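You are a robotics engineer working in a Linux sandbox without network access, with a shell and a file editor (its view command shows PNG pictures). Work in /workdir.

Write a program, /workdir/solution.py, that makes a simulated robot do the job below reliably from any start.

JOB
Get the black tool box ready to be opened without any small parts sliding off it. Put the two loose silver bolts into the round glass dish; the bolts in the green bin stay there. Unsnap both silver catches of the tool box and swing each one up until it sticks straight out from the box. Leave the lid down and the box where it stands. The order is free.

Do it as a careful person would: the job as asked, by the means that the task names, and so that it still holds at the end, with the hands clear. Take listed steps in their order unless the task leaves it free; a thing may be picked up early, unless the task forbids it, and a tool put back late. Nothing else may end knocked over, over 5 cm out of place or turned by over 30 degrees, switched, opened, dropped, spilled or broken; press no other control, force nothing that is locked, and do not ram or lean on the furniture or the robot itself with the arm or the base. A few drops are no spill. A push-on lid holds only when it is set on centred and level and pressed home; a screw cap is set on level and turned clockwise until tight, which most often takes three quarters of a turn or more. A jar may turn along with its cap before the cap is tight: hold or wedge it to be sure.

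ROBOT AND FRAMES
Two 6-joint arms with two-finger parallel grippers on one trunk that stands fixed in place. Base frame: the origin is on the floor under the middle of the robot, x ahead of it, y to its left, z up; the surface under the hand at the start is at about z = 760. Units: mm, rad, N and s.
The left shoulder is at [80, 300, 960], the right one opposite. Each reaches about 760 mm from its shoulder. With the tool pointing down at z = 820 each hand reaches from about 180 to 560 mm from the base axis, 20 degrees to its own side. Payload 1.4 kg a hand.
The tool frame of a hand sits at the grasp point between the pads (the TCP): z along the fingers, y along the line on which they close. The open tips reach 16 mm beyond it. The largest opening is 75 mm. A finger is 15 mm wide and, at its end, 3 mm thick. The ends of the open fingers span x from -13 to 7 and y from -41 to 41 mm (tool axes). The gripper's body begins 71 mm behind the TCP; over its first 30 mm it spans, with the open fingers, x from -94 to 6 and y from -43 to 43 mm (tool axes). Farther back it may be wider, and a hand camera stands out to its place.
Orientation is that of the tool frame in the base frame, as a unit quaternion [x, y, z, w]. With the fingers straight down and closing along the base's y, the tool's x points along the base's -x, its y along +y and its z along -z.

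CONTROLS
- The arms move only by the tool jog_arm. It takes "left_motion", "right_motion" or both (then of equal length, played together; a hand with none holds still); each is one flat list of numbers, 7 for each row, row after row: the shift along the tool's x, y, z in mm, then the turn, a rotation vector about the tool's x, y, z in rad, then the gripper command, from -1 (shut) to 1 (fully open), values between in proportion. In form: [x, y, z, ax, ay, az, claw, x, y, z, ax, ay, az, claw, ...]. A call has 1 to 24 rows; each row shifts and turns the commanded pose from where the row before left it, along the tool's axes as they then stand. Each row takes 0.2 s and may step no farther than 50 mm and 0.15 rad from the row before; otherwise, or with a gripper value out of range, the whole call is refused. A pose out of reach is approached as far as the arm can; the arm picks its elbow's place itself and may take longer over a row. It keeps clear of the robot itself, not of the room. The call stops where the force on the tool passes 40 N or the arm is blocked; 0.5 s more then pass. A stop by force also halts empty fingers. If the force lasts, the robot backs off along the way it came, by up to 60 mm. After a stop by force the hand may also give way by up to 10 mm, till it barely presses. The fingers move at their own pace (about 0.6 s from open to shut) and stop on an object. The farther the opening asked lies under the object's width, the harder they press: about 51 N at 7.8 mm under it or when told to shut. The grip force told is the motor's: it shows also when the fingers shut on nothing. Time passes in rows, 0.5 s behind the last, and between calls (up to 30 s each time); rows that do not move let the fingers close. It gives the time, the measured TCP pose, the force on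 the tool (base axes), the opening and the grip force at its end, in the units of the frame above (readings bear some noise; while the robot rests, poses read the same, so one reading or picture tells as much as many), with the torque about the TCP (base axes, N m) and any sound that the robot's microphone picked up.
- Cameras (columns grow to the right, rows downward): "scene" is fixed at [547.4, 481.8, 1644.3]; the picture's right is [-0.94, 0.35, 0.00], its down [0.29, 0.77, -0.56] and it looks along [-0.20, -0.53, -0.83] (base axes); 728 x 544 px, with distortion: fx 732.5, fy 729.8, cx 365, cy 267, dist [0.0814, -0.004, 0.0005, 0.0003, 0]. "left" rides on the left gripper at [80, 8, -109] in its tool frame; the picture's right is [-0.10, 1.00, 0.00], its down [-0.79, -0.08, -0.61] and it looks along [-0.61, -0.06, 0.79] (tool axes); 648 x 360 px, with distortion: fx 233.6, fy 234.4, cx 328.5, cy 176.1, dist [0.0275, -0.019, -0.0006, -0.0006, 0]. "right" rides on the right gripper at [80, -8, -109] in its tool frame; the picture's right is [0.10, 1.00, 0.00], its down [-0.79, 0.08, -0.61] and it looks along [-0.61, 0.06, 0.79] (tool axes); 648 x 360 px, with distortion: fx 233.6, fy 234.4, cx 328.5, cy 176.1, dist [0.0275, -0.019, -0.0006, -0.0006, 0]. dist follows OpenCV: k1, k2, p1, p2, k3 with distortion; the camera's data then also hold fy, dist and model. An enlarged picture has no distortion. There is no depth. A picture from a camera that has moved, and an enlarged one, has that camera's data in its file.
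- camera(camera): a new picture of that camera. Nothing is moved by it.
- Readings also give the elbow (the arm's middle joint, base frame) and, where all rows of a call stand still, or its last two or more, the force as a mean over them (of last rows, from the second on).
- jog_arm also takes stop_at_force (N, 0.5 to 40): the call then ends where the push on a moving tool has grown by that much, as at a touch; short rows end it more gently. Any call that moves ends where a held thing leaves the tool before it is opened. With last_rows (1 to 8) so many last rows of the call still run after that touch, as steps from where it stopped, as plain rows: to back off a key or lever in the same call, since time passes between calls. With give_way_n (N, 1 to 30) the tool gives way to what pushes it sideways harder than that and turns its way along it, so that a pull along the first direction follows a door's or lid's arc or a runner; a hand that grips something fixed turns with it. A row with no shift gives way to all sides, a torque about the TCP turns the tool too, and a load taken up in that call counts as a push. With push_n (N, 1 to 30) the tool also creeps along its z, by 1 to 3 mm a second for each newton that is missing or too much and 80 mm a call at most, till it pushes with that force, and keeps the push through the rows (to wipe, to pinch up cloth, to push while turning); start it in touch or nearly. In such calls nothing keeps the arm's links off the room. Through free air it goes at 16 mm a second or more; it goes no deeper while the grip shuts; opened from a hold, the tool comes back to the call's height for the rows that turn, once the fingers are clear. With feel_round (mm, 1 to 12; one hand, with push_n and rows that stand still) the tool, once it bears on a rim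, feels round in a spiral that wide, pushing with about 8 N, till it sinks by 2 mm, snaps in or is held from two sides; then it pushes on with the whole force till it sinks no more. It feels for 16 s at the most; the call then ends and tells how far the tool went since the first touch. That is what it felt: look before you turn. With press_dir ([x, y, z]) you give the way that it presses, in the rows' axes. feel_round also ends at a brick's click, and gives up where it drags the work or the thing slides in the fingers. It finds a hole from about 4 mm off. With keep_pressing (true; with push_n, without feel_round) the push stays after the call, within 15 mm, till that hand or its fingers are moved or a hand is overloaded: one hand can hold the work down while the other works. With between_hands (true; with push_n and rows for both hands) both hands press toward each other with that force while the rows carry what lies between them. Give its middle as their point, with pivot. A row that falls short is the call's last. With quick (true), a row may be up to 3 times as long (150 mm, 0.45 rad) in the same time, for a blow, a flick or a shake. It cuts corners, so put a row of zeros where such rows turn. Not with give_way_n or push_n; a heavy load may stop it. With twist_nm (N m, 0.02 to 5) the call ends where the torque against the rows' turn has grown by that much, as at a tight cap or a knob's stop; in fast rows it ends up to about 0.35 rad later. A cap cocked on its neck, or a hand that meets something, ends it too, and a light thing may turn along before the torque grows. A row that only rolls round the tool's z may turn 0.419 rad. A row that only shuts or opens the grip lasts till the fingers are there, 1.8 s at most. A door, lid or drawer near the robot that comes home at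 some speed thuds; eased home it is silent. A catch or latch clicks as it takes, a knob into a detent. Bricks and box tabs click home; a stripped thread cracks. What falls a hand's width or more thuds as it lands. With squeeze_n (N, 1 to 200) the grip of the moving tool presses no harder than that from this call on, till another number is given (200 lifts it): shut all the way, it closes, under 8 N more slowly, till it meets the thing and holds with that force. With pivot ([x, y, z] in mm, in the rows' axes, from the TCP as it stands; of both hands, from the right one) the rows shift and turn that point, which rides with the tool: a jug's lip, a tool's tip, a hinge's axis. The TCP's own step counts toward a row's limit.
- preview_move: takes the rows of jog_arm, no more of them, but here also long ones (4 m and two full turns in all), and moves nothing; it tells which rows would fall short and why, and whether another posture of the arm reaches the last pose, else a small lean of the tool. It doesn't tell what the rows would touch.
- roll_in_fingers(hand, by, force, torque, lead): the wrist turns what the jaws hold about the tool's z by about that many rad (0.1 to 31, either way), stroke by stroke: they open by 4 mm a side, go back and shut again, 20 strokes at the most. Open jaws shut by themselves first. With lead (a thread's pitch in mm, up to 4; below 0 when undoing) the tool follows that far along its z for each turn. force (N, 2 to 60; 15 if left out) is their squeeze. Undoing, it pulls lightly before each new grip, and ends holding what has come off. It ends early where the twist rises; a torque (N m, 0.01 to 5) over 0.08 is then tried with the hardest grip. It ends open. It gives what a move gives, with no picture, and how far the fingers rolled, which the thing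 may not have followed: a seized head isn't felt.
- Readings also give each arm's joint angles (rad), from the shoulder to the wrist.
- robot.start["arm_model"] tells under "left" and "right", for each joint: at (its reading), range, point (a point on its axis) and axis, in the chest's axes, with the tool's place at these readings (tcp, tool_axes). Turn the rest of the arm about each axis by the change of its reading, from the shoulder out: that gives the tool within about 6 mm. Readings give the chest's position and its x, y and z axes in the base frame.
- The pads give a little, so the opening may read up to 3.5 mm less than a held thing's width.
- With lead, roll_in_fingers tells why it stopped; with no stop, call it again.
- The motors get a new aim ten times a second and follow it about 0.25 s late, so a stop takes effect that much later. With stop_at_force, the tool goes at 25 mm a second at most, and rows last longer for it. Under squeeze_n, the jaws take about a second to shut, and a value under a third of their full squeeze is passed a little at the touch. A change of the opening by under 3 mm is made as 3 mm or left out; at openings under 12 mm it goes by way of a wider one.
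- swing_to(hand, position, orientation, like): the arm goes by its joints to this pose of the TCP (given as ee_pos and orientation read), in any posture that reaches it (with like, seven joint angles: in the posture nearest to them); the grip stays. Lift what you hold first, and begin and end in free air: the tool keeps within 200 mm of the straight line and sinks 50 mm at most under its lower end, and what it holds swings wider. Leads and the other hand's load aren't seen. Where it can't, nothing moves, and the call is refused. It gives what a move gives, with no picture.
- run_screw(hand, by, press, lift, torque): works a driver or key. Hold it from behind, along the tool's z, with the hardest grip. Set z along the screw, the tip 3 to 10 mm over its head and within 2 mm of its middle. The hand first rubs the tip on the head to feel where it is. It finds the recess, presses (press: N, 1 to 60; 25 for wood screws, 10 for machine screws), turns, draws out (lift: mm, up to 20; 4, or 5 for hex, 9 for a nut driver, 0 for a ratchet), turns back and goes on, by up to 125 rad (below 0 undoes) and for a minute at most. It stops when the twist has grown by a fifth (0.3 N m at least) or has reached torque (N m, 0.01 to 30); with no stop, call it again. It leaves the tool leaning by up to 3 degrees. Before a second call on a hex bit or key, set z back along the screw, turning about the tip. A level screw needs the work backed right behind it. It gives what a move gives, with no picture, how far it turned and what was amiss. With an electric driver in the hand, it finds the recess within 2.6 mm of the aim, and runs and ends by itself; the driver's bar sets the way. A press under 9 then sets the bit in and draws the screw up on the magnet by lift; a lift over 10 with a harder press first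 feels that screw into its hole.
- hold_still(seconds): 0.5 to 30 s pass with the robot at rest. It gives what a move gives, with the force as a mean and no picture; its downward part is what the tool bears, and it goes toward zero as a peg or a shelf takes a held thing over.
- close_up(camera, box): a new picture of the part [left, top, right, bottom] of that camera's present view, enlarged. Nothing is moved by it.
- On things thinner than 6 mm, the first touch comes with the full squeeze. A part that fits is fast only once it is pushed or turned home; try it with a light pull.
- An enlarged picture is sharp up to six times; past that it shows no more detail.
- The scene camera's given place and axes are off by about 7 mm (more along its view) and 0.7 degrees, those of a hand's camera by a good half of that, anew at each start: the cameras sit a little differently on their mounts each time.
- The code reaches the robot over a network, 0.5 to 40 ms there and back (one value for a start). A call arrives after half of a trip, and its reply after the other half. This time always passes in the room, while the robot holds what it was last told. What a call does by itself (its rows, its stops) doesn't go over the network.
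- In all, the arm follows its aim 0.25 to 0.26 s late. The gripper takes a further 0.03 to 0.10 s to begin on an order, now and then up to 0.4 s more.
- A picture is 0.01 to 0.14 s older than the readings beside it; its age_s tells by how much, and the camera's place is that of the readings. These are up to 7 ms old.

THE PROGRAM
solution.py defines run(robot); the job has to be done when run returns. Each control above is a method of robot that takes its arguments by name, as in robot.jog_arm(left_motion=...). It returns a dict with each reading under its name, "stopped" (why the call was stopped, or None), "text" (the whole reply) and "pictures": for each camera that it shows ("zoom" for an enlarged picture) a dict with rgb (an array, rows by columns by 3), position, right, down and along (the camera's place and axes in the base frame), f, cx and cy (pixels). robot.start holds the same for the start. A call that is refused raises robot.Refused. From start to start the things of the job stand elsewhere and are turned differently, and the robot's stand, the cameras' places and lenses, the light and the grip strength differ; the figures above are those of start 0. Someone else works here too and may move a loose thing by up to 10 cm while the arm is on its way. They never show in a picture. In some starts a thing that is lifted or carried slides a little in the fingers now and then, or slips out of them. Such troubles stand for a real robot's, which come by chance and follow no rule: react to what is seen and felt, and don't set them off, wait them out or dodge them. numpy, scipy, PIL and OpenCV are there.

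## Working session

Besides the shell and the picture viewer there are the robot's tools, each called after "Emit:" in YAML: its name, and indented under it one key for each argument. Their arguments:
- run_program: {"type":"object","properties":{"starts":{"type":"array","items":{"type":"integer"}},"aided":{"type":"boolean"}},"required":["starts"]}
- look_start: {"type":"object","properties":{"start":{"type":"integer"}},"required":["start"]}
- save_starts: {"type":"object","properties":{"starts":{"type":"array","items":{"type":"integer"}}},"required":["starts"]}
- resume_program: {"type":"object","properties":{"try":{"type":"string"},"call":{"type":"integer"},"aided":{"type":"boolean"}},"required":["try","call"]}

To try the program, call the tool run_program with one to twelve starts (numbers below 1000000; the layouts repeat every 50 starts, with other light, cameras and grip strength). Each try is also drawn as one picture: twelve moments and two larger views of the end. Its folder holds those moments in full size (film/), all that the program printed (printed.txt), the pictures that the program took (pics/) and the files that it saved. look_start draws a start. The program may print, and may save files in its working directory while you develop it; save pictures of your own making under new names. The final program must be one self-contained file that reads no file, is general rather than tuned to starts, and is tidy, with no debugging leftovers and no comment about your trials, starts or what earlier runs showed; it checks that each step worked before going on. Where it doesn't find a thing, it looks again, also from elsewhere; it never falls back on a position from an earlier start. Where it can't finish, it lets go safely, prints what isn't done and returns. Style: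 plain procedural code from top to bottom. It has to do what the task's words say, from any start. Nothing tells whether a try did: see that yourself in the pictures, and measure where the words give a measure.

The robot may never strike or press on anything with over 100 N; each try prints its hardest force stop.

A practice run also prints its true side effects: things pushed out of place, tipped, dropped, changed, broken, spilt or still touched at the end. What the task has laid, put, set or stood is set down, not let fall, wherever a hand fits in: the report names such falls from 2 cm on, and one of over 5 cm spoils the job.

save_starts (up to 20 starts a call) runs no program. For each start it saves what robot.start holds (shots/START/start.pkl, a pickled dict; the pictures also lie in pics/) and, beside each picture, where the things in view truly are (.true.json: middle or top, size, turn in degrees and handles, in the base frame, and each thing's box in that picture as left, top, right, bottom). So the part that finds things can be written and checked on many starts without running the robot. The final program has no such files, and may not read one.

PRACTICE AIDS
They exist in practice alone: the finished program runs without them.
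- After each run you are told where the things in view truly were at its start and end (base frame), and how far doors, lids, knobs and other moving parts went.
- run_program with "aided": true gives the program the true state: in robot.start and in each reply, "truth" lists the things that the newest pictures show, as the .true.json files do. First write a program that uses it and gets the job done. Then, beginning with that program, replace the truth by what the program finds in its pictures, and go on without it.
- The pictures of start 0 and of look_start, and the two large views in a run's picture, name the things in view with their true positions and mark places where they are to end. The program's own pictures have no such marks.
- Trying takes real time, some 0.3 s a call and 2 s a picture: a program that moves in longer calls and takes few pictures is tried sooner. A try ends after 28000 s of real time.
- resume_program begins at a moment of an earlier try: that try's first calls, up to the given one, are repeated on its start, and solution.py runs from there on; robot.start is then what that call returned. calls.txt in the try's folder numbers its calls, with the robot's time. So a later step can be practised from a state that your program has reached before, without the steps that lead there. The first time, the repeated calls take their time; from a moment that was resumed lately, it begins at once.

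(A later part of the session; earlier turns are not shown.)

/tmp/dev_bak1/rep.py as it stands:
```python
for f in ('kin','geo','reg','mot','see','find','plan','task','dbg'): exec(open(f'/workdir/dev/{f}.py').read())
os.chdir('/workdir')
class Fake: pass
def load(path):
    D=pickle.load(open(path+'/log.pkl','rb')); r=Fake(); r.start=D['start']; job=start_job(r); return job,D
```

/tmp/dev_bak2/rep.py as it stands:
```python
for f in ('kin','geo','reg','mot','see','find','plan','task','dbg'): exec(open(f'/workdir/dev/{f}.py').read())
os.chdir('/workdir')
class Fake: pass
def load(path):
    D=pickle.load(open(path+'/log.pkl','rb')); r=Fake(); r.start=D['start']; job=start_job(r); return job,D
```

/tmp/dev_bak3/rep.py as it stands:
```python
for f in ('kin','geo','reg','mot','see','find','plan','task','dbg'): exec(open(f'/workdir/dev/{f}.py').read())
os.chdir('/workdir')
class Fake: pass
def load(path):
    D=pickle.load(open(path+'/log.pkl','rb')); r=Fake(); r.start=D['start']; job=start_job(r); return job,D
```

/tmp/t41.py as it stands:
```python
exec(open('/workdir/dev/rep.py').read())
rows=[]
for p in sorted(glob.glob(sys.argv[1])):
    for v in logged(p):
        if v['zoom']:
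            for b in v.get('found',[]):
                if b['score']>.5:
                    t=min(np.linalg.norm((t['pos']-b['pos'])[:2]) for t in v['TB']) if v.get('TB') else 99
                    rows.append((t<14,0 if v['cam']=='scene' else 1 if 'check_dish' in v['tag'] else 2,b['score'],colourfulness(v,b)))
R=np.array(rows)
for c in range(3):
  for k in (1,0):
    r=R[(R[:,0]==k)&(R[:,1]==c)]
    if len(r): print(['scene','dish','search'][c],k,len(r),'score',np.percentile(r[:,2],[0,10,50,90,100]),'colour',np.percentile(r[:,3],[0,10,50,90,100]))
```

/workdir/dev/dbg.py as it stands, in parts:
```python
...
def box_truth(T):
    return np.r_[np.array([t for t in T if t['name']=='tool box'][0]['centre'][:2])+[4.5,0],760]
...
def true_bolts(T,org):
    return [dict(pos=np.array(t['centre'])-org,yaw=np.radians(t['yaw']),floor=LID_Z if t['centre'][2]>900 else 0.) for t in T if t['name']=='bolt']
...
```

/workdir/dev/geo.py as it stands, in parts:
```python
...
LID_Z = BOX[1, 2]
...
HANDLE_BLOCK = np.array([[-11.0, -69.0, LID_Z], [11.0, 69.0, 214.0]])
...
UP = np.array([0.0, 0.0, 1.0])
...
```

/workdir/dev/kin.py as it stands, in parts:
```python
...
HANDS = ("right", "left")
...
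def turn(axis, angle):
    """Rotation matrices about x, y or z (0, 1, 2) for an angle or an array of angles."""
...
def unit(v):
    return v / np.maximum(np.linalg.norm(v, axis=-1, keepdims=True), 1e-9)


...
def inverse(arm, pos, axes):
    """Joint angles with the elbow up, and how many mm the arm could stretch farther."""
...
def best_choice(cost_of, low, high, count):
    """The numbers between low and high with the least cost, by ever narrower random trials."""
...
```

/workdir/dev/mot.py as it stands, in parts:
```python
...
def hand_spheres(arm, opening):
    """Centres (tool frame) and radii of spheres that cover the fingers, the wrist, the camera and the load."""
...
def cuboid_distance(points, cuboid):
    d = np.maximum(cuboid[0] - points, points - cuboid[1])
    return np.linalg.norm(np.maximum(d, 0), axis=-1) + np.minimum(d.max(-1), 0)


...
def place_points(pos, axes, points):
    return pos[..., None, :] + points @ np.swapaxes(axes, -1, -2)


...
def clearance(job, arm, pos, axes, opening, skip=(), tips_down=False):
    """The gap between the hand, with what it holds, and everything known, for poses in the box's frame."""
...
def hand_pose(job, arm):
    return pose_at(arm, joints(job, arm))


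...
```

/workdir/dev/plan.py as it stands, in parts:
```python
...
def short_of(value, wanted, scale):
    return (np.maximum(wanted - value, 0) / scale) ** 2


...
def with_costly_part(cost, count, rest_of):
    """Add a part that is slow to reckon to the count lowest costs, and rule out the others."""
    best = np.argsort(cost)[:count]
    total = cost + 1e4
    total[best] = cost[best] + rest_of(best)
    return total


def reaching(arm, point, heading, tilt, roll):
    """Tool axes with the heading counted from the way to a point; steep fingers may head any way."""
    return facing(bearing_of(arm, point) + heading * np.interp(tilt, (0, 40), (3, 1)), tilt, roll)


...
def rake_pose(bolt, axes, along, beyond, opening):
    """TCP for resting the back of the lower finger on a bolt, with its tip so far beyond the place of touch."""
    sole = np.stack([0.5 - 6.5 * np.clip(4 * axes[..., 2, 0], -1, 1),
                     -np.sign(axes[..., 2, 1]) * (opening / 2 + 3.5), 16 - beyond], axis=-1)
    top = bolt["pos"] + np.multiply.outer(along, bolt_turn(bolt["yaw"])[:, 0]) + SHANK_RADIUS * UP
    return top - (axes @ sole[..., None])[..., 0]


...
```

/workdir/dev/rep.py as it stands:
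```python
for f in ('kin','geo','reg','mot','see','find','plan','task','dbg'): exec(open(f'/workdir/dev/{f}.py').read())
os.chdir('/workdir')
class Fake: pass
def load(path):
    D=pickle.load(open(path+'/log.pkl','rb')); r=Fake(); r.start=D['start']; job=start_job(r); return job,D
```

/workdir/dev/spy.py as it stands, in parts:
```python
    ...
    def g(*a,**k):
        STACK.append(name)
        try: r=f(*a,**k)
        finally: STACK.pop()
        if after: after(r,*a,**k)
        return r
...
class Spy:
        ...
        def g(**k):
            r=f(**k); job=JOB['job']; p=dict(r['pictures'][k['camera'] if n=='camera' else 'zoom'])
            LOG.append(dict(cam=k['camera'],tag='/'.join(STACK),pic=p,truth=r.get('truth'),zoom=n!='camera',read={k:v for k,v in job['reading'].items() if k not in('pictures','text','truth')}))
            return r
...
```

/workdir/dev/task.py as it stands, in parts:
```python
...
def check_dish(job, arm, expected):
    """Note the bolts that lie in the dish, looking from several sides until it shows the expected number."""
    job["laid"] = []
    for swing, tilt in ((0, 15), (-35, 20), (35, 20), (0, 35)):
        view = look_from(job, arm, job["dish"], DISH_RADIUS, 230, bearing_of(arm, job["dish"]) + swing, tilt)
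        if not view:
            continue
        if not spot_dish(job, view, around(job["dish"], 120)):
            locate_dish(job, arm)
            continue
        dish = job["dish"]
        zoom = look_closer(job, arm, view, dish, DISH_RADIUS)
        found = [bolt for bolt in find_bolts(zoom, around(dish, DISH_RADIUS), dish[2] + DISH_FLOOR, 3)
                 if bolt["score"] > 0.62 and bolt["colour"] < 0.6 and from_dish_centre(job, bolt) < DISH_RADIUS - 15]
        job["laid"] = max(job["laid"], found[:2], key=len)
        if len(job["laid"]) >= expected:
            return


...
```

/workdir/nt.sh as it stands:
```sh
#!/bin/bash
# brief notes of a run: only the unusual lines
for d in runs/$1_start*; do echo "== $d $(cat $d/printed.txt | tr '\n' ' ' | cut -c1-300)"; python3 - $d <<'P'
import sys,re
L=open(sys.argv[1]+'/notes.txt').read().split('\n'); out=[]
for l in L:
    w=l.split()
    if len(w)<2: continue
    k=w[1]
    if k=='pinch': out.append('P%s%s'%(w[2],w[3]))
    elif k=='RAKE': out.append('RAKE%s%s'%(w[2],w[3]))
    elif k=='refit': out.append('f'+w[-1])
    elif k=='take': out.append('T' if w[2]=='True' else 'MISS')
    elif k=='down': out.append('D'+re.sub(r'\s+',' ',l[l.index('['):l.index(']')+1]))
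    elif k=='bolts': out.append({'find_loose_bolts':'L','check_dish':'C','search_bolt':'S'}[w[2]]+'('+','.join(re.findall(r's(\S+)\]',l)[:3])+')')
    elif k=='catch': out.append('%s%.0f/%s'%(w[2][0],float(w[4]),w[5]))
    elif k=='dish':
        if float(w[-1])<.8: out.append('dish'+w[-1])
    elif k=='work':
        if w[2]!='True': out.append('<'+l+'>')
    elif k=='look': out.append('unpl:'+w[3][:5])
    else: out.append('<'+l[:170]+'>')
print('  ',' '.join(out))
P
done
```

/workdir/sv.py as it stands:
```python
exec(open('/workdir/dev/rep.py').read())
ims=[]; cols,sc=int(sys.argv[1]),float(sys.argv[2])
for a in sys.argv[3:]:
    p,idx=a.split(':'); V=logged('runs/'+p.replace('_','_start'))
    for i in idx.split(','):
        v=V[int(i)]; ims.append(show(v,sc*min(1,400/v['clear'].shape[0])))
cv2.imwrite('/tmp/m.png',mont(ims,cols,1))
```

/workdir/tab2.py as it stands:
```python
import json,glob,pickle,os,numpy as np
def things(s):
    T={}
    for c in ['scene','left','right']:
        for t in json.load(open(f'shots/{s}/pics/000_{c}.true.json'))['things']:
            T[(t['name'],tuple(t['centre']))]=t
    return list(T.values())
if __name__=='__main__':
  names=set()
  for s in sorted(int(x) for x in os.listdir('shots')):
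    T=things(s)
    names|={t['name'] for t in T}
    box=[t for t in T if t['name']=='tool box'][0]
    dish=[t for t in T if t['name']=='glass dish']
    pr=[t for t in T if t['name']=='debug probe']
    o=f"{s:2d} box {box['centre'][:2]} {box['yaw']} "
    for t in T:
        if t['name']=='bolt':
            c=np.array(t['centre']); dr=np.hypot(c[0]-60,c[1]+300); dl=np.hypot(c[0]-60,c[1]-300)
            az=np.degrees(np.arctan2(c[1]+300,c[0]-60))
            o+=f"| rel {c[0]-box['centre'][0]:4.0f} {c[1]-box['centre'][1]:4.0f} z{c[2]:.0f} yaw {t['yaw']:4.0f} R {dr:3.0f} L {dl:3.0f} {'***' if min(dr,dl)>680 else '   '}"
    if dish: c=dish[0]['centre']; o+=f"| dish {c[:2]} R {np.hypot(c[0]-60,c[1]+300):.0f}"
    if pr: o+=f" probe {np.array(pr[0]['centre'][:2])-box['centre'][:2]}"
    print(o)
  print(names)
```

Emit:
run_program:
  starts: [517,618,720,821,923,1027]
  aided: true

```text
start 517: the program ran to its end; ended at 175 s after 112 calls; force stops 0; side effects: none; picture: runs/024_start517/film.png
truly, at the start (base frame, mm): bolt middle [595.0, -20.0, 945.0], turned 112.0 degrees; glass dish middle [451.0, -268.0, 772.0], turned 110.0 degrees; bolt middle [494.0, 30.0, 945.0], turned -96.0 degrees; right tool box catch middle [469.0, -12.0, 870.0], turned to -0.0 degrees (shut 0.0, open 100.0); left tool box catch middle [469.0, 212.0, 870.0], turned to -0.0 degrees (shut 0.0, open 100.0); debug probe middle [678.0, -254.0, 764.0], turned -90.0 degrees; tool box lid middle [579.0, 100.0, 925.0], turned to -0.0 degrees (shut 0.0, open 105.0); tool box middle [575.0, 100.0, 820.0], turned -90.0 degrees; cream debug wire middle [736.0, -169.0, 782.0]; green debug wire middle [740.0, -172.0, 785.0]; blue debug wire middle [739.0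, -170.0, 780.0]; purple debug wire middle [742.0, -172.0, 778.0]; red power plug middle [780.0, -345.0, 764.0], turned -90.0 degrees; flux brush middle [669.0, -560.0, 766.0], turned -90.0 degrees; orange jumper wire middle [759.0, -99.0, 849.0]; pink jumper wire middle [779.0, -73.0, 859.0]
truly, at the end (base frame, mm): bolt middle [447.0, -262.0, 772.0], turned 129.0 degrees; glass dish middle [451.0, -268.0, 772.0], turned 110.0 degrees; bolt middle [433.0, -279.0, 769.0], turned 127.0 degrees; right tool box catch middle [469.0, -12.0, 870.0], turned to -0.0 degrees (shut 0.0, open 100.0); left tool box catch middle [469.0, 212.0, 870.0], turned to -0.0 degrees (shut 0.0, open 100.0); tool box lid middle [579.0, 100.0, 925.0], turned to -0.0 degrees (shut 0.0, open 105.0); tool box middle [576.0, 100.0, 820.0], turned -90.0 degrees
truly, parts that move: right tool box catch turns from 0 (shut) to 100 (open) degrees: -0 at the start, -0 to -0 on the way, -0 at the end; left tool box catch turns from 0 (shut) to 100 (open) degrees: -0 at the start, -0 to -0 on the way, -0 at the end; tool box lid turns from 0 (shut) to 105 (open) degrees: -0 at the start, -0 to -0 on the way, -0 at the end

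start 618: the program ran to its end; ended at 266 s after 178 calls; force stops 0; side effects: none; picture: runs/024_start618/film.png
truly, at the start (base frame, mm): bolt middle [537.0, -1.0, 945.0], turned 71.0 degrees; glass dish middle [526.0, -346.0, 772.0], turned 18.0 degrees; bolt middle [600.0, -106.0, 945.0], turned 127.0 degrees; right tool box catch middle [469.0, -62.0, 870.0], turned to -0.0 degrees (shut 0.0, open 100.0); left tool box catch middle [469.0, 162.0, 870.0], turned to -0.0 degrees (shut 0.0, open 100.0); debug probe middle [678.0, -304.0, 764.0], turned -90.0 degrees; cream debug wire middle [736.0, -219.0, 782.0]; green debug wire middle [740.0, -222.0, 785.0]; blue debug wire middle [739.0, -220.0, 780.0]; purple debug wire middle [742.0, -222.0, 778.0]; tool box lid middle [579.0, 50.0, 925.0], turned to -0.0 degrees (shut 0.0, open 105.0); tool box middle [575.0, 50.0, 820.0], turned -90.0 degrees; orange jumper wire middle [759.0, -149.0, 849.0]; red power plug middle [780.0, -395.0, 764.0], turned -90.0 degrees; pink jumper wire middle [779.0, -123.0, 859.0]; long white jumper wire middle [777.0, -118.0, 864.0]
truly, at the end (base frame, mm): bolt middle [519.0, -336.0, 769.0], turned -144.0 degrees; glass dish middle [526.0, -348.0, 772.0], turned 18.0 degrees; bolt middle [530.0, -355.0, 773.0], turned -148.0 degrees; right tool box catch middle [469.0, -62.0, 870.0], turned to -0.0 degrees (shut 0.0, open 100.0); left tool box catch middle [469.0, 162.0, 870.0], turned to -0.0 degrees (shut 0.0, open 100.0); tool box lid middle [579.0, 50.0, 925.0], turned to -0.0 degrees (shut 0.0, open 105.0)
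truly, parts that move: right tool box catch turns from 0 (shut) to 100 (open) degrees: -0 at the start, -0 to -0 on the way, -0 at the end; left tool box catch turns from 0 (shut) to 100 (open) degrees: -0 at the start, -0 to -0 on the way, -0 at the end; tool box lid turns from 0 (shut) to 105 (open) degrees: -0 at the start, -0 to -0 on the way, -0 at the end

start 720: the program ran to its end; ended at 185 s after 122 calls; force stops 0; side effects: none; picture: runs/024_start720/film.png
truly, at the start (base frame, mm): bolt middle [625.0, -111.0, 945.0], turned 12.0 degrees; glass dish middle [569.0, -397.0, 772.0], turned 25.0 degrees; bolt middle [559.0, -89.0, 945.0], turned -84.0 degrees; right tool box catch middle [519.0, -112.0, 870.0], turned to -0.0 degrees (shut 0.0, open 100.0); left tool box catch middle [519.0, 112.0, 870.0], turned to -0.0 degrees (shut 0.0, open 100.0); debug probe middle [728.0, -354.0, 764.0], turned -90.0 degrees; tool box lid middle [629.0, 0.0, 925.0], turned to -0.0 degrees (shut 0.0, open 105.0); tool box middle [625.0, 0.0, 820.0], turned -90.0 degrees; cream debug wire middle [786.0, -269.0, 782.0]; green debug wire middle [790.0, -272.0, 785.0]; blue debug wire middle [789.0, -270.0, 780.0]; orange jumper wire middle [809.0, -199.0, 849.0]; long white jumper wire middle [827.0, -168.0, 864.0]; pink jumper wire middle [829.0, -173.0, 859.0]
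truly, at the end (base frame, mm): bolt middle [580.0, -406.0, 772.0], turned -94.0 degrees; glass dish middle [568.0, -402.0, 772.0], turned 21.0 degrees; bolt middle [556.0, -407.0, 773.0], turned -97.0 degrees; right tool box catch middle [519.0, -112.0, 870.0], turned to -0.0 degrees (shut 0.0, open 100.0); left tool box catch middle [519.0, 112.0, 870.0], turned to -0.0 degrees (shut 0.0, open 100.0)
truly, parts that move: right tool box catch turns from 0 (shut) to 100 (open) degrees: -0 at the start, -0 to -0 on the way, -0 at the end; left tool box catch turns from 0 (shut) to 100 (open) degrees: -0 at the start, -0 to -0 on the way, -0 at the end; tool box lid turns from 0 (shut) to 105 (open) degrees: -0 at the start, -0 to -0 on the way, -0 at the end

start 821: the program ran to its end; ended at 265 s after 189 calls; force stops 0; side effects: bin of bolts bolt2 was dropped, not set down; bin of bolts bolt1 was dropped, not set down; picture: runs/024_start821/film.png
truly, at the start (base frame, mm): bolt middle [581.0, -157.0, 945.0], turned -20.0 degrees; glass dish middle [608.0, -316.0, 772.0], turned -90.0 degrees; bolt middle [538.0, -21.0, 945.0], turned -112.0 degrees; right tool box catch middle [469.0, -112.0, 870.0], turned to -0.0 degrees (shut 0.0, open 100.0); left tool box catch middle [469.0, 112.0, 870.0], turned to -0.0 degrees (shut 0.0, open 100.0); debug probe middle [678.0, -354.0, 764.0], turned -90.0 degrees; tool box lid middle [579.0, 0.0, 925.0], turned to -0.0 degrees (shut 0.0, open 105.0); cream debug wire middle [736.0, -269.0, 782.0]; green debug wire middle [740.0, -272.0, 785.0]; blue debug wire middle [739.0, -270.0, 780.0]; tool box middle [575.0, 0.0, 820.0], turned -90.0 degrees; purple debug wire middle [742.0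, -272.0, 778.0]; orange jumper wire middle [759.0, -199.0, 849.0]; long white jumper wire middle [777.0, -168.0, 864.0]; pink jumper wire middle [779.0, -173.0, 859.0]; small logic chip middle [804.0, -208.0, 886.0], turned -90.0 degrees
truly, at the end (base frame, mm): bolt middle [626.0, -310.0, 772.0], turned -27.0 degrees; glass dish middle [614.0, -318.0, 772.0], turned -89.0 degrees; bolt middle [615.0, -330.0, 773.0], turned 156.0 degrees; right tool box catch middle [469.0, -112.0, 870.0], turned to -0.0 degrees (shut 0.0, open 100.0); left tool box catch middle [469.0, 112.0, 870.0], turned to -0.0 degrees (shut 0.0, open 100.0); tool box lid middle [579.0, 0.0, 925.0], turned to -0.0 degrees (shut 0.0, open 105.0)
truly, parts that move: right tool box catch turns from 0 (shut) to 100 (open) degrees: -0 at the start, -0 to -0 on the way, -0 at the end; left tool box catch turns from 0 (shut) to 100 (open) degrees: -0 at the start, -0 to -0 on the way, -0 at the end; tool box lid turns from 0 (shut) to 105 (open) degrees: -0 at the start, -0 to -0 on the way, -0 at the end

start 923: the program ran to its end; ended at 260 s after 192 calls; force stops 0; side effects: bin of bolts bolt2 was dropped, not set down; bin of bolts bolt1 was dropped, not set down; picture: runs/024_start923/film.png
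truly, at the start (base frame, mm): bolt middle [614.0, -49.0, 945.0], turned -78.0 degrees; glass dish middle [605.0, -297.0, 772.0], turned -82.0 degrees; bolt middle [557.0, -121.0, 945.0], turned 145.0 degrees; right tool box catch middle [519.0, -62.0, 870.0], turned to -0.0 degrees (shut 0.0, open 100.0); left tool box catch middle [519.0, 162.0, 870.0], turned to -0.0 degrees (shut 0.0, open 100.0); tool box lid middle [629.0, 50.0, 925.0], turned to -0.0 degrees (shut 0.0, open 105.0); debug probe middle [728.0, -304.0, 764.0], turned -90.0 degrees; tool box middle [625.0, 50.0, 820.0], turned -90.0 degrees; cream debug wire middle [786.0, -219.0, 782.0]; green debug wire middle [790.0, -222.0, 785.0]; blue debug wire middle [789.0, -220.0, 780.0]; purple debug wire middle [792.0, -222.0, 778.0]; orange jumper wire middle [809.0, -149.0, 849.0]
truly, at the end (base frame, mm): bolt middle [604.0, -308.0, 769.0], turned -23.0 degrees; glass dish middle [605.0, -299.0, 772.0], turned -82.0 degrees; bolt middle [613.0, -290.0, 772.0], turned 158.0 degrees; right tool box catch middle [520.0, -62.0, 870.0], turned to -0.0 degrees (shut 0.0, open 100.0); left tool box catch middle [519.0, 162.0, 870.0], turned to -0.0 degrees (shut 0.0, open 100.0); tool box lid middle [629.0, 50.0, 925.0], turned to -0.0 degrees (shut 0.0, open 105.0)
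truly, parts that move: right tool box catch turns from 0 (shut) to 100 (open) degrees: -0 at the start, -0 to -0 on the way, -0 at the end; left tool box catch turns from 0 (shut) to 100 (open) degrees: -0 at the start, -0 to -0 on the way, -0 at the end; tool box lid turns from 0 (shut) to 105 (open) degrees: -0 at the start, -0 to -0 on the way, -0 at the end

start 1027: the program ran to its end; ended at 173 s after 119 calls; force stops 0; side effects: bin of bolts bolt1 was dropped, not set down; picture: runs/024_start1027/film.png
truly, at the start (base frame, mm): bolt middle [540.0, 16.0, 945.0], turned -109.0 degrees; glass dish middle [612.0, -346.0, 772.0], turned -80.0 degrees; bolt middle [523.0, -110.0, 945.0], turned -177.0 degrees; right tool box catch middle [469.0, -62.0, 870.0], turned to -0.0 degrees (shut 0.0, open 100.0); left tool box catch middle [469.0, 162.0, 870.0], turned to -0.0 degrees (shut 0.0, open 100.0); debug probe middle [678.0, -304.0, 764.0], turned -90.0 degrees; cream debug wire middle [736.0, -219.0, 782.0]; green debug wire middle [740.0, -222.0, 785.0]; blue debug wire middle [739.0, -220.0, 780.0]; purple debug wire middle [742.0, -222.0, 778.0]; tool box lid middle [579.0, 50.0, 925.0], turned to -0.0 degrees (shut 0.0, open 105.0); tool box middle [575.0, 50.0, 820.0], turned -90.0 degrees; orange jumper wire middle [759.0, -149.0, 849.0]; red power plug middle [780.0, -395.0, 764.0], turned -90.0 degrees; pink jumper wire middle [779.0, -123.0, 859.0]; long white jumper wire middle [777.0, -118.0, 864.0]
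truly, at the end (base frame, mm): bolt middle [599.0, -339.0, 770.0], turned -132.0 degrees; glass dish middle [610.0, -349.0, 772.0], turned -80.0 degrees; bolt middle [619.0, -356.0, 771.0], turned -139.0 degrees; right tool box catch middle [469.0, -62.0, 870.0], turned to -0.0 degrees (shut 0.0, open 100.0); left tool box catch middle [469.0, 162.0, 870.0], turned to -0.0 degrees (shut 0.0, open 100.0); tool box lid middle [579.0, 50.0, 925.0], turned to -0.0 degrees (shut 0.0, open 105.0)
truly, parts that move: right tool box catch turns from 0 (shut) to 100 (open) degrees: -0 at the start, -0 to -0 on the way, -0 at the end; left tool box catch turns from 0 (shut) to 100 (open) degrees: -0 at the start, -0 to -0 on the way, -0 at the end; tool box lid turns from 0 (shut) to 105 (open) degrees: -0 at the start, -0 to -0 on the way, -0 at the end
```

```bash
cd /workdir; ./nt.sh 024; python3 /tmp/t41.py 'runs/024_start*'
```

```text
== runs/024_start1027 
   L(1.27,1.15) Prc0.2 f0.73 T < 45.8 STOP lay_in_dish/travel stopped in row 5 (right hand): the held thing left the tool; the commanded pose is now the measured one [] [  10.9 -295.8  188.2]> < 45.8 SOUND lay_in_dish/travel {'heard': 'thud'}> < 45.8 DROP [  10.9 -295.8  188.2]> < 47.6 travel False lay_in_dish> C() C() C() C() L(1.26) Prc0.4 f0.84 T < 89.8 DROP [  19.7 -379.7  178.5]> < 91.1 SOUND lay_in_dish/travel {'heard': 'thud'}> < 92.0 travel False lay_in_dish> C(1.09) L() C(1.02) C(0.91) C(1.07) C(0.83) S(1.08,0.74) S(0.94,0.91,0.72) Prc0.2 unpl:hover f0.68 T D[ 2.7 -0.1 2.1] C(1.08,0.99)
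== runs/024_start517 
   L(1.17,0.86) Prc0.3 f0.78 T < 45.7 DROP [ -64.7 -325.7  171.3]> < 46.6 SOUND lay_in_dish/travel {'heard': 'thud'}> < 47.6 travel False lay_in_dish> C(0.48,0.24) C(0.41,0.27,0.25) C(0.33) C(0.21) L(0.86) Prc1.5 f0.84 T < 95.4 DROP [-111. -353.   95.]> < 97.2 travel False lay_in_dish> C(1.14,0.34,0.26) L() C(1.15,0.30) C(1.01,0.41,0.23) C(1.16,0.31,0.19) C(1.09) S(1.13,0.99,0.45) Prc0.2 f0.73 T D[ 1.9 -0.6 0.4] C(1.14,1.09)
== runs/024_start618 
   L(1.20,1.17) Prc0.2 f0.79 T < 45.3 DROP [ -35.1 -204.   235.6]> < 46.2 SOUND lay_in_dish/travel {'heard': 'thud'}> < 47.2 travel False lay_in_dish> C(0.41,0.31,0.30) C(0.51,0.40,0.27) C(0.47,0.17) C(0.45,0.34,0.20) L(1.16) Prc0.6 f0.76 T < 96.6 DROP [ -26.2 -313.3  173.4]> < 98.4 SOUND lay_in_dish/travel {'heard': 'thud'}> < 99.3 travel False lay_in_dish> C(0.41,0.32,0.21) C(0.43,0.37,0.23) C(0.60,0.17) C(0.49) L() C(0.42,0.31,0.27) C(0.40,0.34) C(0.58,0.17) C(0.37,0.22,0.18) S(0.85,0.81,0.77) Prc0.2 f0.77 T dish0.77 D[ 1.3 -0.3 -0. ] C(1.08,0.44,0.27) L() C(1.12,0.44,0.26) C(1.05,0.52,0.35) C(1.15,0.50,0.19) C(1.08,0.42) S(1.10,1.05,0.39) Prc0.4 f0.66 T D[ 2.6 -0.5 -1.5] C(1.11,1.00,0.38)
== runs/024_start720 
   L(1.22,1.21) Prc0.3 f0.85 T < 44.1 DROP [  -8.2 -231.1  202.9]> < 46.3 SOUND lay_in_dish/travel {'heard': 'thud'}> < 47.2 travel False lay_in_dish> C() C() C() C() L(1.22) Prc0.3 f0.80 T < 92.8 DROP [ -58.7 -384.1  110.5]> < 94.7 travel False lay_in_dish> C(1.01,0.28) L() C(0.95) C(1.01) C(1.02) C(0.89) S(0.99) S(1.07,0.81) Prc0.3 f0.80 T dish0.79 D[ 4.9 -2. 2.2] C(0.98,0.97,0.31)
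== runs/024_start821 
   L(1.18,1.17,0.43) Prc0.2 f0.08 < 30.6 hover False> L(1.16,1.07,0.43) Prc0.3 f0.84 T < 64.7 DROP [ -38.7 -246.1  261.6]> < 65.7 SOUND lay_in_dish/travel {'heard': 'thud'}> < 66.6 travel False lay_in_dish> C() dish0.79 C() dish0.74 C() C() L(1.04,0.42) Prc0.4 f0.79 T <108.2 DROP [  54.7 -262.9  212.5]> <109.1 SOUND lay_in_dish/travel {'heard': 'thud'}> <110.0 travel False lay_in_dish> C() dish0.77 C() dish0.68 C() C() L(0.43) C() C() C() C() S(1.01,0.74,0.62) Prc2.0 unpl:hover f0.74 T dish0.79 D[ 3.7 -0.1 2.3] C(1.00) L(0.43) C(1.02) C(0.97) C(1.09) C(0.95,0.62,0.39) S(0.97,0.76,0.68) S(0.72) S(1.02) Prc0.2 f0.70 T D[2.6 0.4 0.7] C(1.08,0.94)
== runs/024_start923 
   L(1.13,1.10) Prc0.3 f0.76 T < 45.7 DROP [ -43.3 -301.1  157.3]> < 46.6 SOUND lay_in_dish/travel {'heard': 'thud'}> < 47.5 travel False lay_in_dish> C() C() C(0.21) C() L(1.10) Prc1.3 f0.83 T < 90.7 DROP [  -4.8 -211.4  216.3]> < 91.6 SOUND lay_in_dish/travel {'heard': 'thud'}> < 92.6 travel False lay_in_dish> C() C() C() C() L() C() C() C() C() S(0.56) S(0.95,0.86,0.83) Prc0.6 f0.80 T D[1.2 0.5 0.4] C(1.11) L() C(1.12) C(1.08) C(1.06) C(0.97) S(1.12,0.87,0.84) S(1.08,0.73) S(0.98,0.39) Prc0.4 f0.62 T D[ 3.4 -0.1 1.1] C(1.09,1.07)
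scene 1 20 score [0.86 1.02 1.16 1.23 1.27] colour [0.05 0.06 0.09 0.13 0.15]
dish 1 42 score [0.83 0.95 1.06 1.14 1.16] colour [0.07 0.09 0.14 0.22 0.44]
dish 0 6 score [0.5  0.51 0.55 0.61 0.62] colour [0.38 0.38 0.65 1.   1.01]
search 1 18 score [0.62 0.87 1.   1.11 1.13] colour [0.11 0.12 0.16 0.22 0.29]
search 0 15 score [0.56 0.7  0.76 0.85 0.87] colour [0.86 0.88 1.08 1.44 2.35]
```

```bash
cd /workdir; cat > /tmp/t43.py <<'E'
exec(open('/workdir/dev/rep.py').read())
for p in sorted(glob.glob(sys.argv[1])):
    job,D=load(p); org=box_truth(D['start']['truth']); arm=job['right']; o=''
    for l in D['log']:
        if l['tag']=='lay_in_dish/look' and l['load']:
            arm['x']=l['x']; job['reading']=l['read']; pos,axes=hand_pose(job,arm); L=np.array(l['load'])[:,:3]
            ax=unit(L[-1]-L[0]); mid=L[0]+23*ax
            B=[t for t in l['truth'] if t['name']=='bolt']
            t=min(B,key=lambda t:np.linalg.norm(np.array(t['centre'])-org-pos-axes@mid)) if B else None
            if t is None: o+=' | none'; continue
            d=(np.array(t['centre'])-org-pos)@axes-mid; w=axes@ax
            o+=' | along %.0f side %.0f y %.0f dyaw %.0f tilt %s/%.0f'%(d@ax,np.cross(ax,d)[1],d[1],(t['yaw']-np.degrees(np.arctan2(w[1],w[0]))+180)%360-180,t['tilt'],np.degrees(np.arcsin(w[2])))
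    print(p[14:],o)
E
python3 /tmp/t43.py 'runs/02[234]_start*'
```

```text
172  | along -6 side -1 y 1 dyaw -3 tilt 39/-2 | along -3 side -3 y 2 dyaw -2 tilt 10/-1
226  | along 9 side 3 y 2 dyaw -2 tilt 9/1 | along 5 side 3 y 2 dyaw -2 tilt 21/8
284  | along -2 side -1 y -1 dyaw 2 tilt 32/-1 | along -5 side -1 y -2 dyaw -1 tilt 7/-2
324  | along -4 side 3 y -3 dyaw -2 tilt 7/1 | along -4 side -2 y -1 dyaw 2 tilt 33/-4
369  | along -1 side 1 y 2 dyaw 1 tilt 40/2 | along 7 side 3 y -1 dyaw -2 tilt 17/10
400  | along -3 side -1 y 2 dyaw -2 tilt 10/-1 | along 2 side 2 y 2 dyaw -2 tilt 7/2
10014  | along 5 side 3 y 1 dyaw -1 tilt 8/3 | along -5 side -1 y 0 dyaw -1 tilt 10/0
1101  | along 4 side 4 y 3 dyaw -1 tilt 8/2 | along 6 side 3 y 1 dyaw -4 tilt 42/1
11165  | along -1 side -2 y 1 dyaw -1 tilt 7/-0 | along -0 side -2 y -0 dyaw -1 tilt 1/-2
12216  | along 2 side 4 y 3 dyaw -1 tilt 149/-2
2206  | along 4 side 2 y 1 dyaw -2 tilt 10/2 | along -0 side -1 y -2 dyaw -1 tilt 19/3
3357  | along -0 side -0 y 1 dyaw 0 tilt 22/-1 | along -8 side -2 y 1 dyaw 1 tilt 19/-1
4408  | along 4 side 2 y 1 dyaw -1 tilt 7/2 | along -8 side 0 y 1 dyaw 0 tilt 30/2
5559  | along -0 side 0 y 3 dyaw 0 tilt 15/-2 | along 2 side 3 y 1 dyaw -1 tilt 12/3
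6610  | along 1 side 6 y 9 dyaw -0 tilt 7/1 | along -2 side -4 y 4 dyaw -1 tilt 8/0
7761  | along 4 side 2 y 0 dyaw -2 tilt 13/1 | along 3 side 2 y -0 dyaw -1 tilt 9/3
8812  | along -3 side -3 y 6 dyaw -1 tilt 9/-1 | along 4 side 1 y 6 dyaw -3 tilt 24/4
9963  | along -0 side -2 y 0 dyaw -1 tilt 3/-2 | along 3 side 1 y 2 dyaw 0 tilt 26/0
1027  | along -2 side 2 y 2 dyaw -5 tilt 65/-0
517  | along 2 side -0 y 0 dyaw 0 tilt 178/2
618  | along -0 side 2 y 2 dyaw -1 tilt 7/2 | along -1 side -1 y -0 dyaw 1 tilt 178/3
720  | along -5 side -0 y 4 dyaw 5 tilt 95/-5
821  | along -7 side -2 y 3 dyaw 3 tilt 49/-1 | along -0 side 2 y 2 dyaw -1 tilt 4/-1
923  | along -3 side 1 y 0 dyaw 1 tilt 162/-2 | along 2 side 0 y 0 dyaw 3 tilt 56/2
```

```bash
cd /workdir; python3 - <<'E'
import pickle,numpy as np,glob
np.set_printoptions(precision=1,suppress=True,linewidth=200)
D=pickle.load(open('runs/023_start2206/log.pkl','rb'))
for m in D['mov']:
    if m['h']=='left' and 'work_catch' in m['tag']: print('%.1f'%m['t'],m['tag'][11:],m['pose'][0],m['op'],m['f'])
E
grep -n "left\|work" runs/023_start2206/notes.txt; sed -n '/21[0-9]\.[0-9]/p' runs/023_start2206/calls.txt | cut -c1-200 | head
```

```text
185.0 travel [-173.6  110.5  103.5] 53.8 [0.8, 0.3, 3.1]
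187.6  [-148.5  112.7   90.2] 53.8 [-2.3, 0.1, 2.7]
188.3 trim [-146.4  112.3   91. ] 53.8 [-1.7, 1.3, 1.9]
189.6  [-121.9  110.7   84.3] 53.8 [-2.1, 0.3, 3.1]
190.3 trim [-122.   110.8   83.6] 53.8 [-1.7, 0.6, 2.2]
191.0 trim [-121.9  111.9   83. ] 53.8 [-0.3, -0.5, 1.2]
192.1  [-122.   113.    82.8] 29.6 [-0.6, -0.8, 1.6]
194.8 swing_catch [-151.   112.8  103.1] 29.6 [-2.8, 2.4, -3.0]
195.7  [-151.8  113.3  103.5] 53.8 [-2.2, 1.5, -0.8]
197.4  [-194.8  114.1  141.5] 53.8 [3.5, -2.7, -2.0]
203.5 travel [-196.2  110.1  115.9] 53.8 [1.4, 0.5, 4.8]
206.0  [-170.   111.7  109.8] 53.8 [-3.4, 1.4, 3.2]
206.7 trim [-170.1  111.7  106.5] 53.8 [-1.4, -0.1, 1.9]
207.4 trim [-168.8  111.2  106.7] 53.8 [-0.6, 0.6, -0.9]
208.7  [-145.4  112.7  102.2] 53.8 [-3.8, 1.0, 4.6]
209.5 trim [-144.6  110.9  102.1] 53.8 [-0.3, -1.7, 1.9]
210.2 trim [-143.4  112.9  101.9] 53.8 [-1.2, 0.2, 1.7]
210.9 trim [-143.6  112.5  101.9] 53.8 [-1.5, 0.7, -1.5]
212.0  [-143.3  112.5  102.6] 29.6 [0.1, 0.1, 0.1]
215.9 swing_catch [-155.2  113.   152.1] 29.6 [-3.8, 1.8, -4.2]
216.8  [-155.2  113.1  152.1] 53.8 [-1.0, 0.3, -2.4]
218.3  [-187.8  115.8  194.9] 53.8 [1.7, -0.5, -1.0]
23:139.2 work True [29.6, 29.6, 53.8, 53.8]
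25:162.1 work True [29.6, 29.6, 53.8, 53.8]
27:182.4 catch left #24 0.0 0.99
28:197.4 work True [29.6, 29.6, 53.8, 53.8]
29:200.2 catch left #26 33.8 0.99
30:218.3 work True [29.6, 29.6, 53.8, 53.8]
31:221.4 catch left #28 91.6 0.65
143 210.2 s jog_arm
144 210.9 s jog_arm
145 212.0 s jog_arm
146 215.9 s jog_arm
147 216.8 s jog_arm
148 218.3 s jog_arm
```

```bash
cd /workdir; grep -n "left\|work" runs/023_start1101/notes.txt; python3 - <<'E'
import pickle,numpy as np,glob
np.set_printoptions(precision=1,suppress=True,linewidth=200)
D=pickle.load(open('runs/023_start1101/log.pkl','rb'))
for m in [m for m in D['mov'] if m['h']=='left' and 'work_catch' in m['tag']][:20]: print('%.1f'%m['t'],m['tag'][11:],m['pose'][0],m['op'],m['f'])
for i,l in enumerate(D['log']):
    if l['cam']=='left': print(i,l['tag'],l['fit'],l['x'][:3],np.degrees(l['x'][3:10]),l['x'][10:13])
E
python3 sv.py 3 1.0 023_1101:26,27,28,29,30,31
```

```text
23:146.9 work True [29.5, 29.5, 53.5, 53.5]
25:167.1 work True [29.7, 29.7, 53.7, 53.7]
27:183.7 work True [29.5, 29.7, 53.7, 53.7]
29:204.8 catch left #26 0.0 0.98
30:219.3 work False [54.0, 39.6, 53.5, 53.5]
31:222.4 catch left #28 0.0 0.98
32:239.9 work True [29.8, 29.8, 53.9, 53.9]
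33:242.7 catch left #30 34.4 0.99
34:261.8 work True [29.8, 29.8, 53.9, 53.9]
35:264.8 catch left #32 89.2 0.59
207.7 travel [-171.1  113.   104.4] 54.0 [1.1, 0.0, 3.9]
210.2  [-146.4  112.2   92.3] 54.0 [-3.1, 0.5, 2.8]
211.0 trim [-146.6  111.7   91.6] 54.0 [-2.3, -0.2, -0.3]
211.7 trim [-147.1  112.    89.4] 54.0 [-3.4, -0.1, 3.5]
212.4 trim [-147.   112.2   89.1] 54.0 [-2.2, 0.4, -0.8]
213.2 trim [-145.6  111.4   90.2] 54.0 [-1.7, 0.1, -0.8]
214.5  [-121.9  111.2   86. ] 54.0 [-4.2, 2.7, 3.6]
215.2 trim [-121.8  111.    82.7] 54.0 [-2.7, -0.4, 3.1]
216.6  [-121.2  113.    83.1] 39.6 [-3.5, -0.8, 3.1]
217.6  [-121.2  113.    83.1] 53.5 [-2.7, -0.4, 1.6]
219.3  [-181.8  112.9   94.3] 53.5 [4.3, -0.4, -4.1]
225.3 travel [-173.2  113.   100.2] 53.5 [1.9, -0.9, 2.9]
228.0  [-149.6  112.2   87.9] 53.5 [-3.7, -0.2, 1.6]
228.7 trim [-147.7  112.    88.9] 53.5 [-2.5, 0.0, 2.9]
229.4 trim [-147.   111.7   88.2] 53.5 [-2.4, -0.2, 1.4]
230.7  [-123.6  110.9   83.1] 53.5 [-3.7, -0.1, 2.3]
231.4 trim [-126.2  111.4   78. ] 53.5 [-3.3, 1.6, 4.5]
232.2 trim [-123.6  113.6   79.1] 53.5 [-1.8, 0.2, 0.8]
232.9 trim [-122.3  112.7   80.4] 53.5 [-2.5, 0.3, 2.1]
233.6 trim [-122.5  112.1   79.8] 53.5 [-1.9, 1.2, 2.0]
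23 calibrate/look (np.int64(139), np.int64(171), np.float64(8.799402757259372)) [616.5  99.  761.2] [-0.2  0.2  0.6  0.1  3.5  0.7  4.3] [ 2.4 -0.6 -1.1]
24 calibrate/look (np.int64(278), np.int64(361), np.float64(3.773734914697084)) [614.5 100.9 761.6] [-0.3  0.3 -0.3  0.2  4.3  0.9  4.3] [ 2.3 -0.7 -1. ]
25 calibrate/look (np.int64(165), np.int64(267), np.float64(2.0628152468504073)) [615.9 101.1 761.3] [-0.4  0.2  0.1  0.   4.2  1.   4.4] [ 2.2 -0.8 -1. ]
26 measure_catch/look (np.int64(223), np.int64(272), np.float64(1.0888952444580566)) [615.9 100.9 761.4] [-0.3  0.2  0.2 -0.1  4.3  0.9  4.3] [ 2.2 -0.8 -1. ]
27 work_catch/look (np.int64(73), np.int64(84), np.float64(2.938579743043909)) [615.9 100.2 760.8] [-0.3  0.3  0.   0.3  4.   0.9  4.3] [ 2.2 -0.8 -0.7]
28 measure_catch/look (np.int64(215), np.int64(278), np.float64(0.6308405265067609)) [615.8 100.5 760.7] [-0.3  0.2  0.   0.3  4.   0.9  4.3] [ 2.2 -0.8 -0.6]
29 work_catch/look (np.int64(79), np.int64(90), np.float64(1.113173657062713)) [615.5  99.9 760.6] [-0.2  0.3 -0.   0.3  4.   0.9  4.4] [ 2.2 -0.9 -0.4]
30 measure_catch/look (np.int64(191), np.int64(245), np.float64(0.38922075060367156)) [615.3  99.9 760.5] [-0.2  0.2  0.   0.3  3.9  0.9  4.4] [ 2.2 -0.9 -0.4]
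31 work_catch/look (np.int64(54), np.int64(58), np.float64(0.24197280804630222)) [615.2  99.7 760.5] [-0.2  0.2  0.   0.4  4.   0.9  4.4] [ 2.2 -0.9 -0.4]
32 measure_catch/look (np.int64(199), np.int64(254), np.float64(1.1817321212980954)) [614.8  99.4 760.3] [-0.1  0.2  0.   0.3  3.9  0.9  4.5] [ 2.2 -0.8 -0.5]
```

View /tmp/m.png

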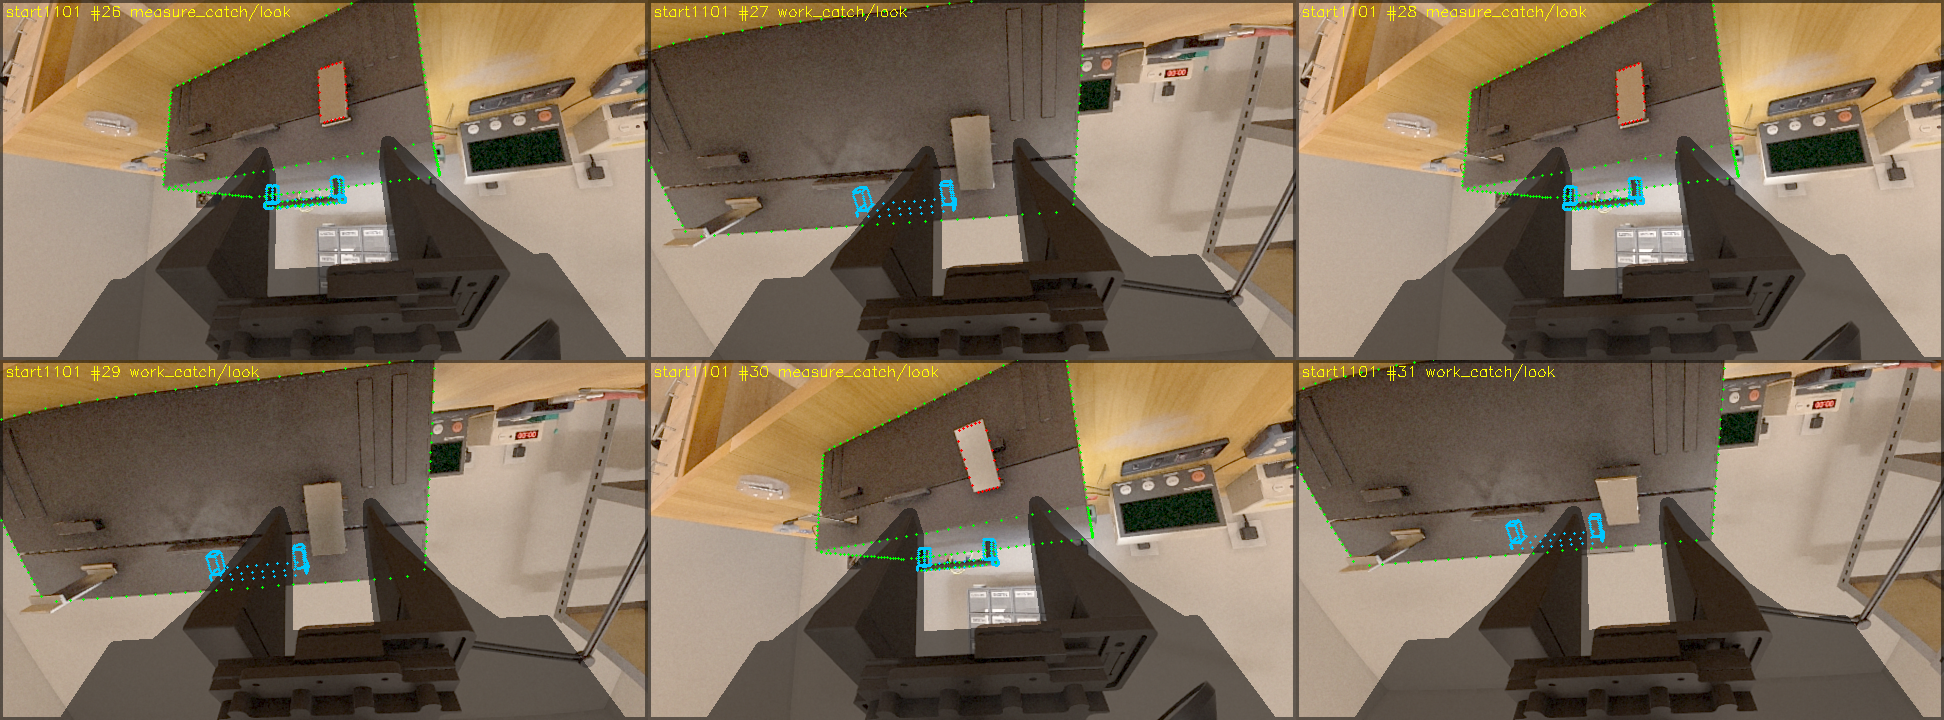

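```bash
cd /workdir; sed -i 's/if bolt\["score"\] > 0.62 and/if bolt["score"] > 0.7 and/' dev/task.py; cat > /tmp/t44.py <<'E'
exec(open('/workdir/dev/rep.py').read())
from tab2 import things
job,D=load('runs/014_start7')
T=things(3); org=box_truth(T); b=[b for b in true_bolts(T,org) if b['pos'][0]>0][0]; b['pos'][2]=LID_Z+7; job['bolts']=[b]
print(org,b, job['right']['limits'])
for h in HANDS: job[h]['x'][:]=0; job[h]['x'][:3]=org
for h in HANDS:
  arm=job[h]
  for spare in (0.5,3,8):
   for what in ('shank','head'):
    def parts(trials):
        along, beyond, opening = trials[:, 3:].T
        axes = reaching(arm, b["pos"], *trials[:, :3].T)
        pos = rake_pose(b, axes, along, beyond, opening)+(UP*3.5 if what=='head' else 0)
        yaw = turn(2, arm["x"][3]); true, stretch = inverse(arm, pos + arm["x"][:3], axes)
        room = np.minimum(true - arm["limits"][:, 0], arm["limits"][:, 1] - true).min(-1)
        return pos,axes,stretch,room,opening
    def cost_of(trials):
        pos,axes,stretch,room,opening=parts(trials)
        c=short_of(stretch,spare,.3)+short_of(room,.05,.01)
        return with_costly_part(c+0.001*trials[:,1],2500,lambda k:-clearance(job,arm,pos[k],axes[k],opening[k],[b],True))
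    lo,hi=((-20,28) if what=='shank' else (-27,-23))
    best,c=best_choice(cost_of,(-60,30,-120,lo,2,0),(60,85,120,hi,14,75),60000)
    pos,axes,st,room,op=parts(best[None]); C,Rr=hand_spheres(arm,op[0]); P=place_points(pos[0],axes[0],C); g=cuboid_distance(P,HANDLE_BLOCK)-Rr
    print(h,spare,what,'gap %.1f'%-c,best,'zx %.2f zy %.2f'%(axes[0,2,0],axes[0,2,1]),'worst',C[g.argmin()],P[g.argmin()])
E
python3 /tmp/t44.py
```

```text
[679.5   0.  760. ] {'pos': array([ 56.5,  -3. , 183.3]), 'yaw': np.float64(-1.0122909661567112), 'floor': np.float64(176.3)} [[-2.58  3.02]
 [-1.54  2.06]
 [ 0.03  3.05]
 [-1.54  1.54]
 [ 0.03  3.11]
 [-2.06  2.06]]
right 0.5 shank gap 6.4 [14.75 76.22 74.73 28.    2.17 16.77] zx -0.26 zy 0.94 worst [  7.    -8.39 -57.  ] [ 17.5  -68.26 206.49]
right 0.5 head gap -3.3 [ 16.65  59.92 -73.86 -23.74   2.     0.  ] zx -0.24 zy -0.83 worst [  7.    17.63 -44.  ] [ -1.89 -17.05 210.72]
right 3 shank gap 5.3 [13.84 77.28 75.96 27.33  2.67 27.04] zx -0.24 zy 0.95 worst [  7.   -13.52 -57.  ] [ 16.42 -66.55 205.11]
right 3 head gap -4.3 [ 28.15  61.96 -77.24 -23.18   2.62   0.  ] zx -0.19 zy -0.86 worst [  7.    22.62 -57.  ] [ -1.83 -37.53 209.76]
right 8 shank gap 4.3 [11.9  77.98 74.12 28.    2.94 20.25] zx -0.27 zy 0.94 worst [  7.   -10.13 -71.  ] [  4.48 -73.39 207.15]
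right 8 head gap -4.7 [-23.5   69.92  90.69 -24.72  12.08  17.77] zx 0.01 zy 0.94 worst [-43.25 -21.91 -32.  ] [  6.41 -25.57 196.43]
left 0.5 shank gap -2.6 [-11.88  68.8  -32.72 -19.67   4.28  63.15] zx -0.78 zy -0.50 worst [  7.   54.2 -57. ] [  0.72  66.53 204.89]
left 0.5 head gap -0.3 [-22.23  57.23  69.88 -24.81   2.     0.58] zx -0.29 zy 0.79 worst [  7.   -17.92 -44.  ] [  1.26  55.13 213.77]
left 3 shank gap -3.1 [-19.32  73.32 -38.88 -15.52   4.16  73.98] zx -0.75 zy -0.60 worst [  7.    36.99 -44.  ] [  8.05  44.51 207.52]
left 3 head gap 0.1 [-19.73  70.36 -31.88 -25.55   3.67  75.  ] zx -0.80 zy -0.50 worst [  7.    55.13 -44.  ] [ 11.25  65.78 205.49]
left 8 shank gap -1.0 [-28.48  85.   -62.7  -20.     2.63  64.31] zx -0.46 zy -0.89 worst [  7.    32.15 -44.  ] [ 10.11  58.14 197.8 ]
left 8 head gap -1.8 [-18.77  58.31  73.7  -24.98   2.     2.24] zx -0.24 zy 0.82 worst [ -3.05 -14.15 -32.  ] [  3.96  38.25 212.26]
```

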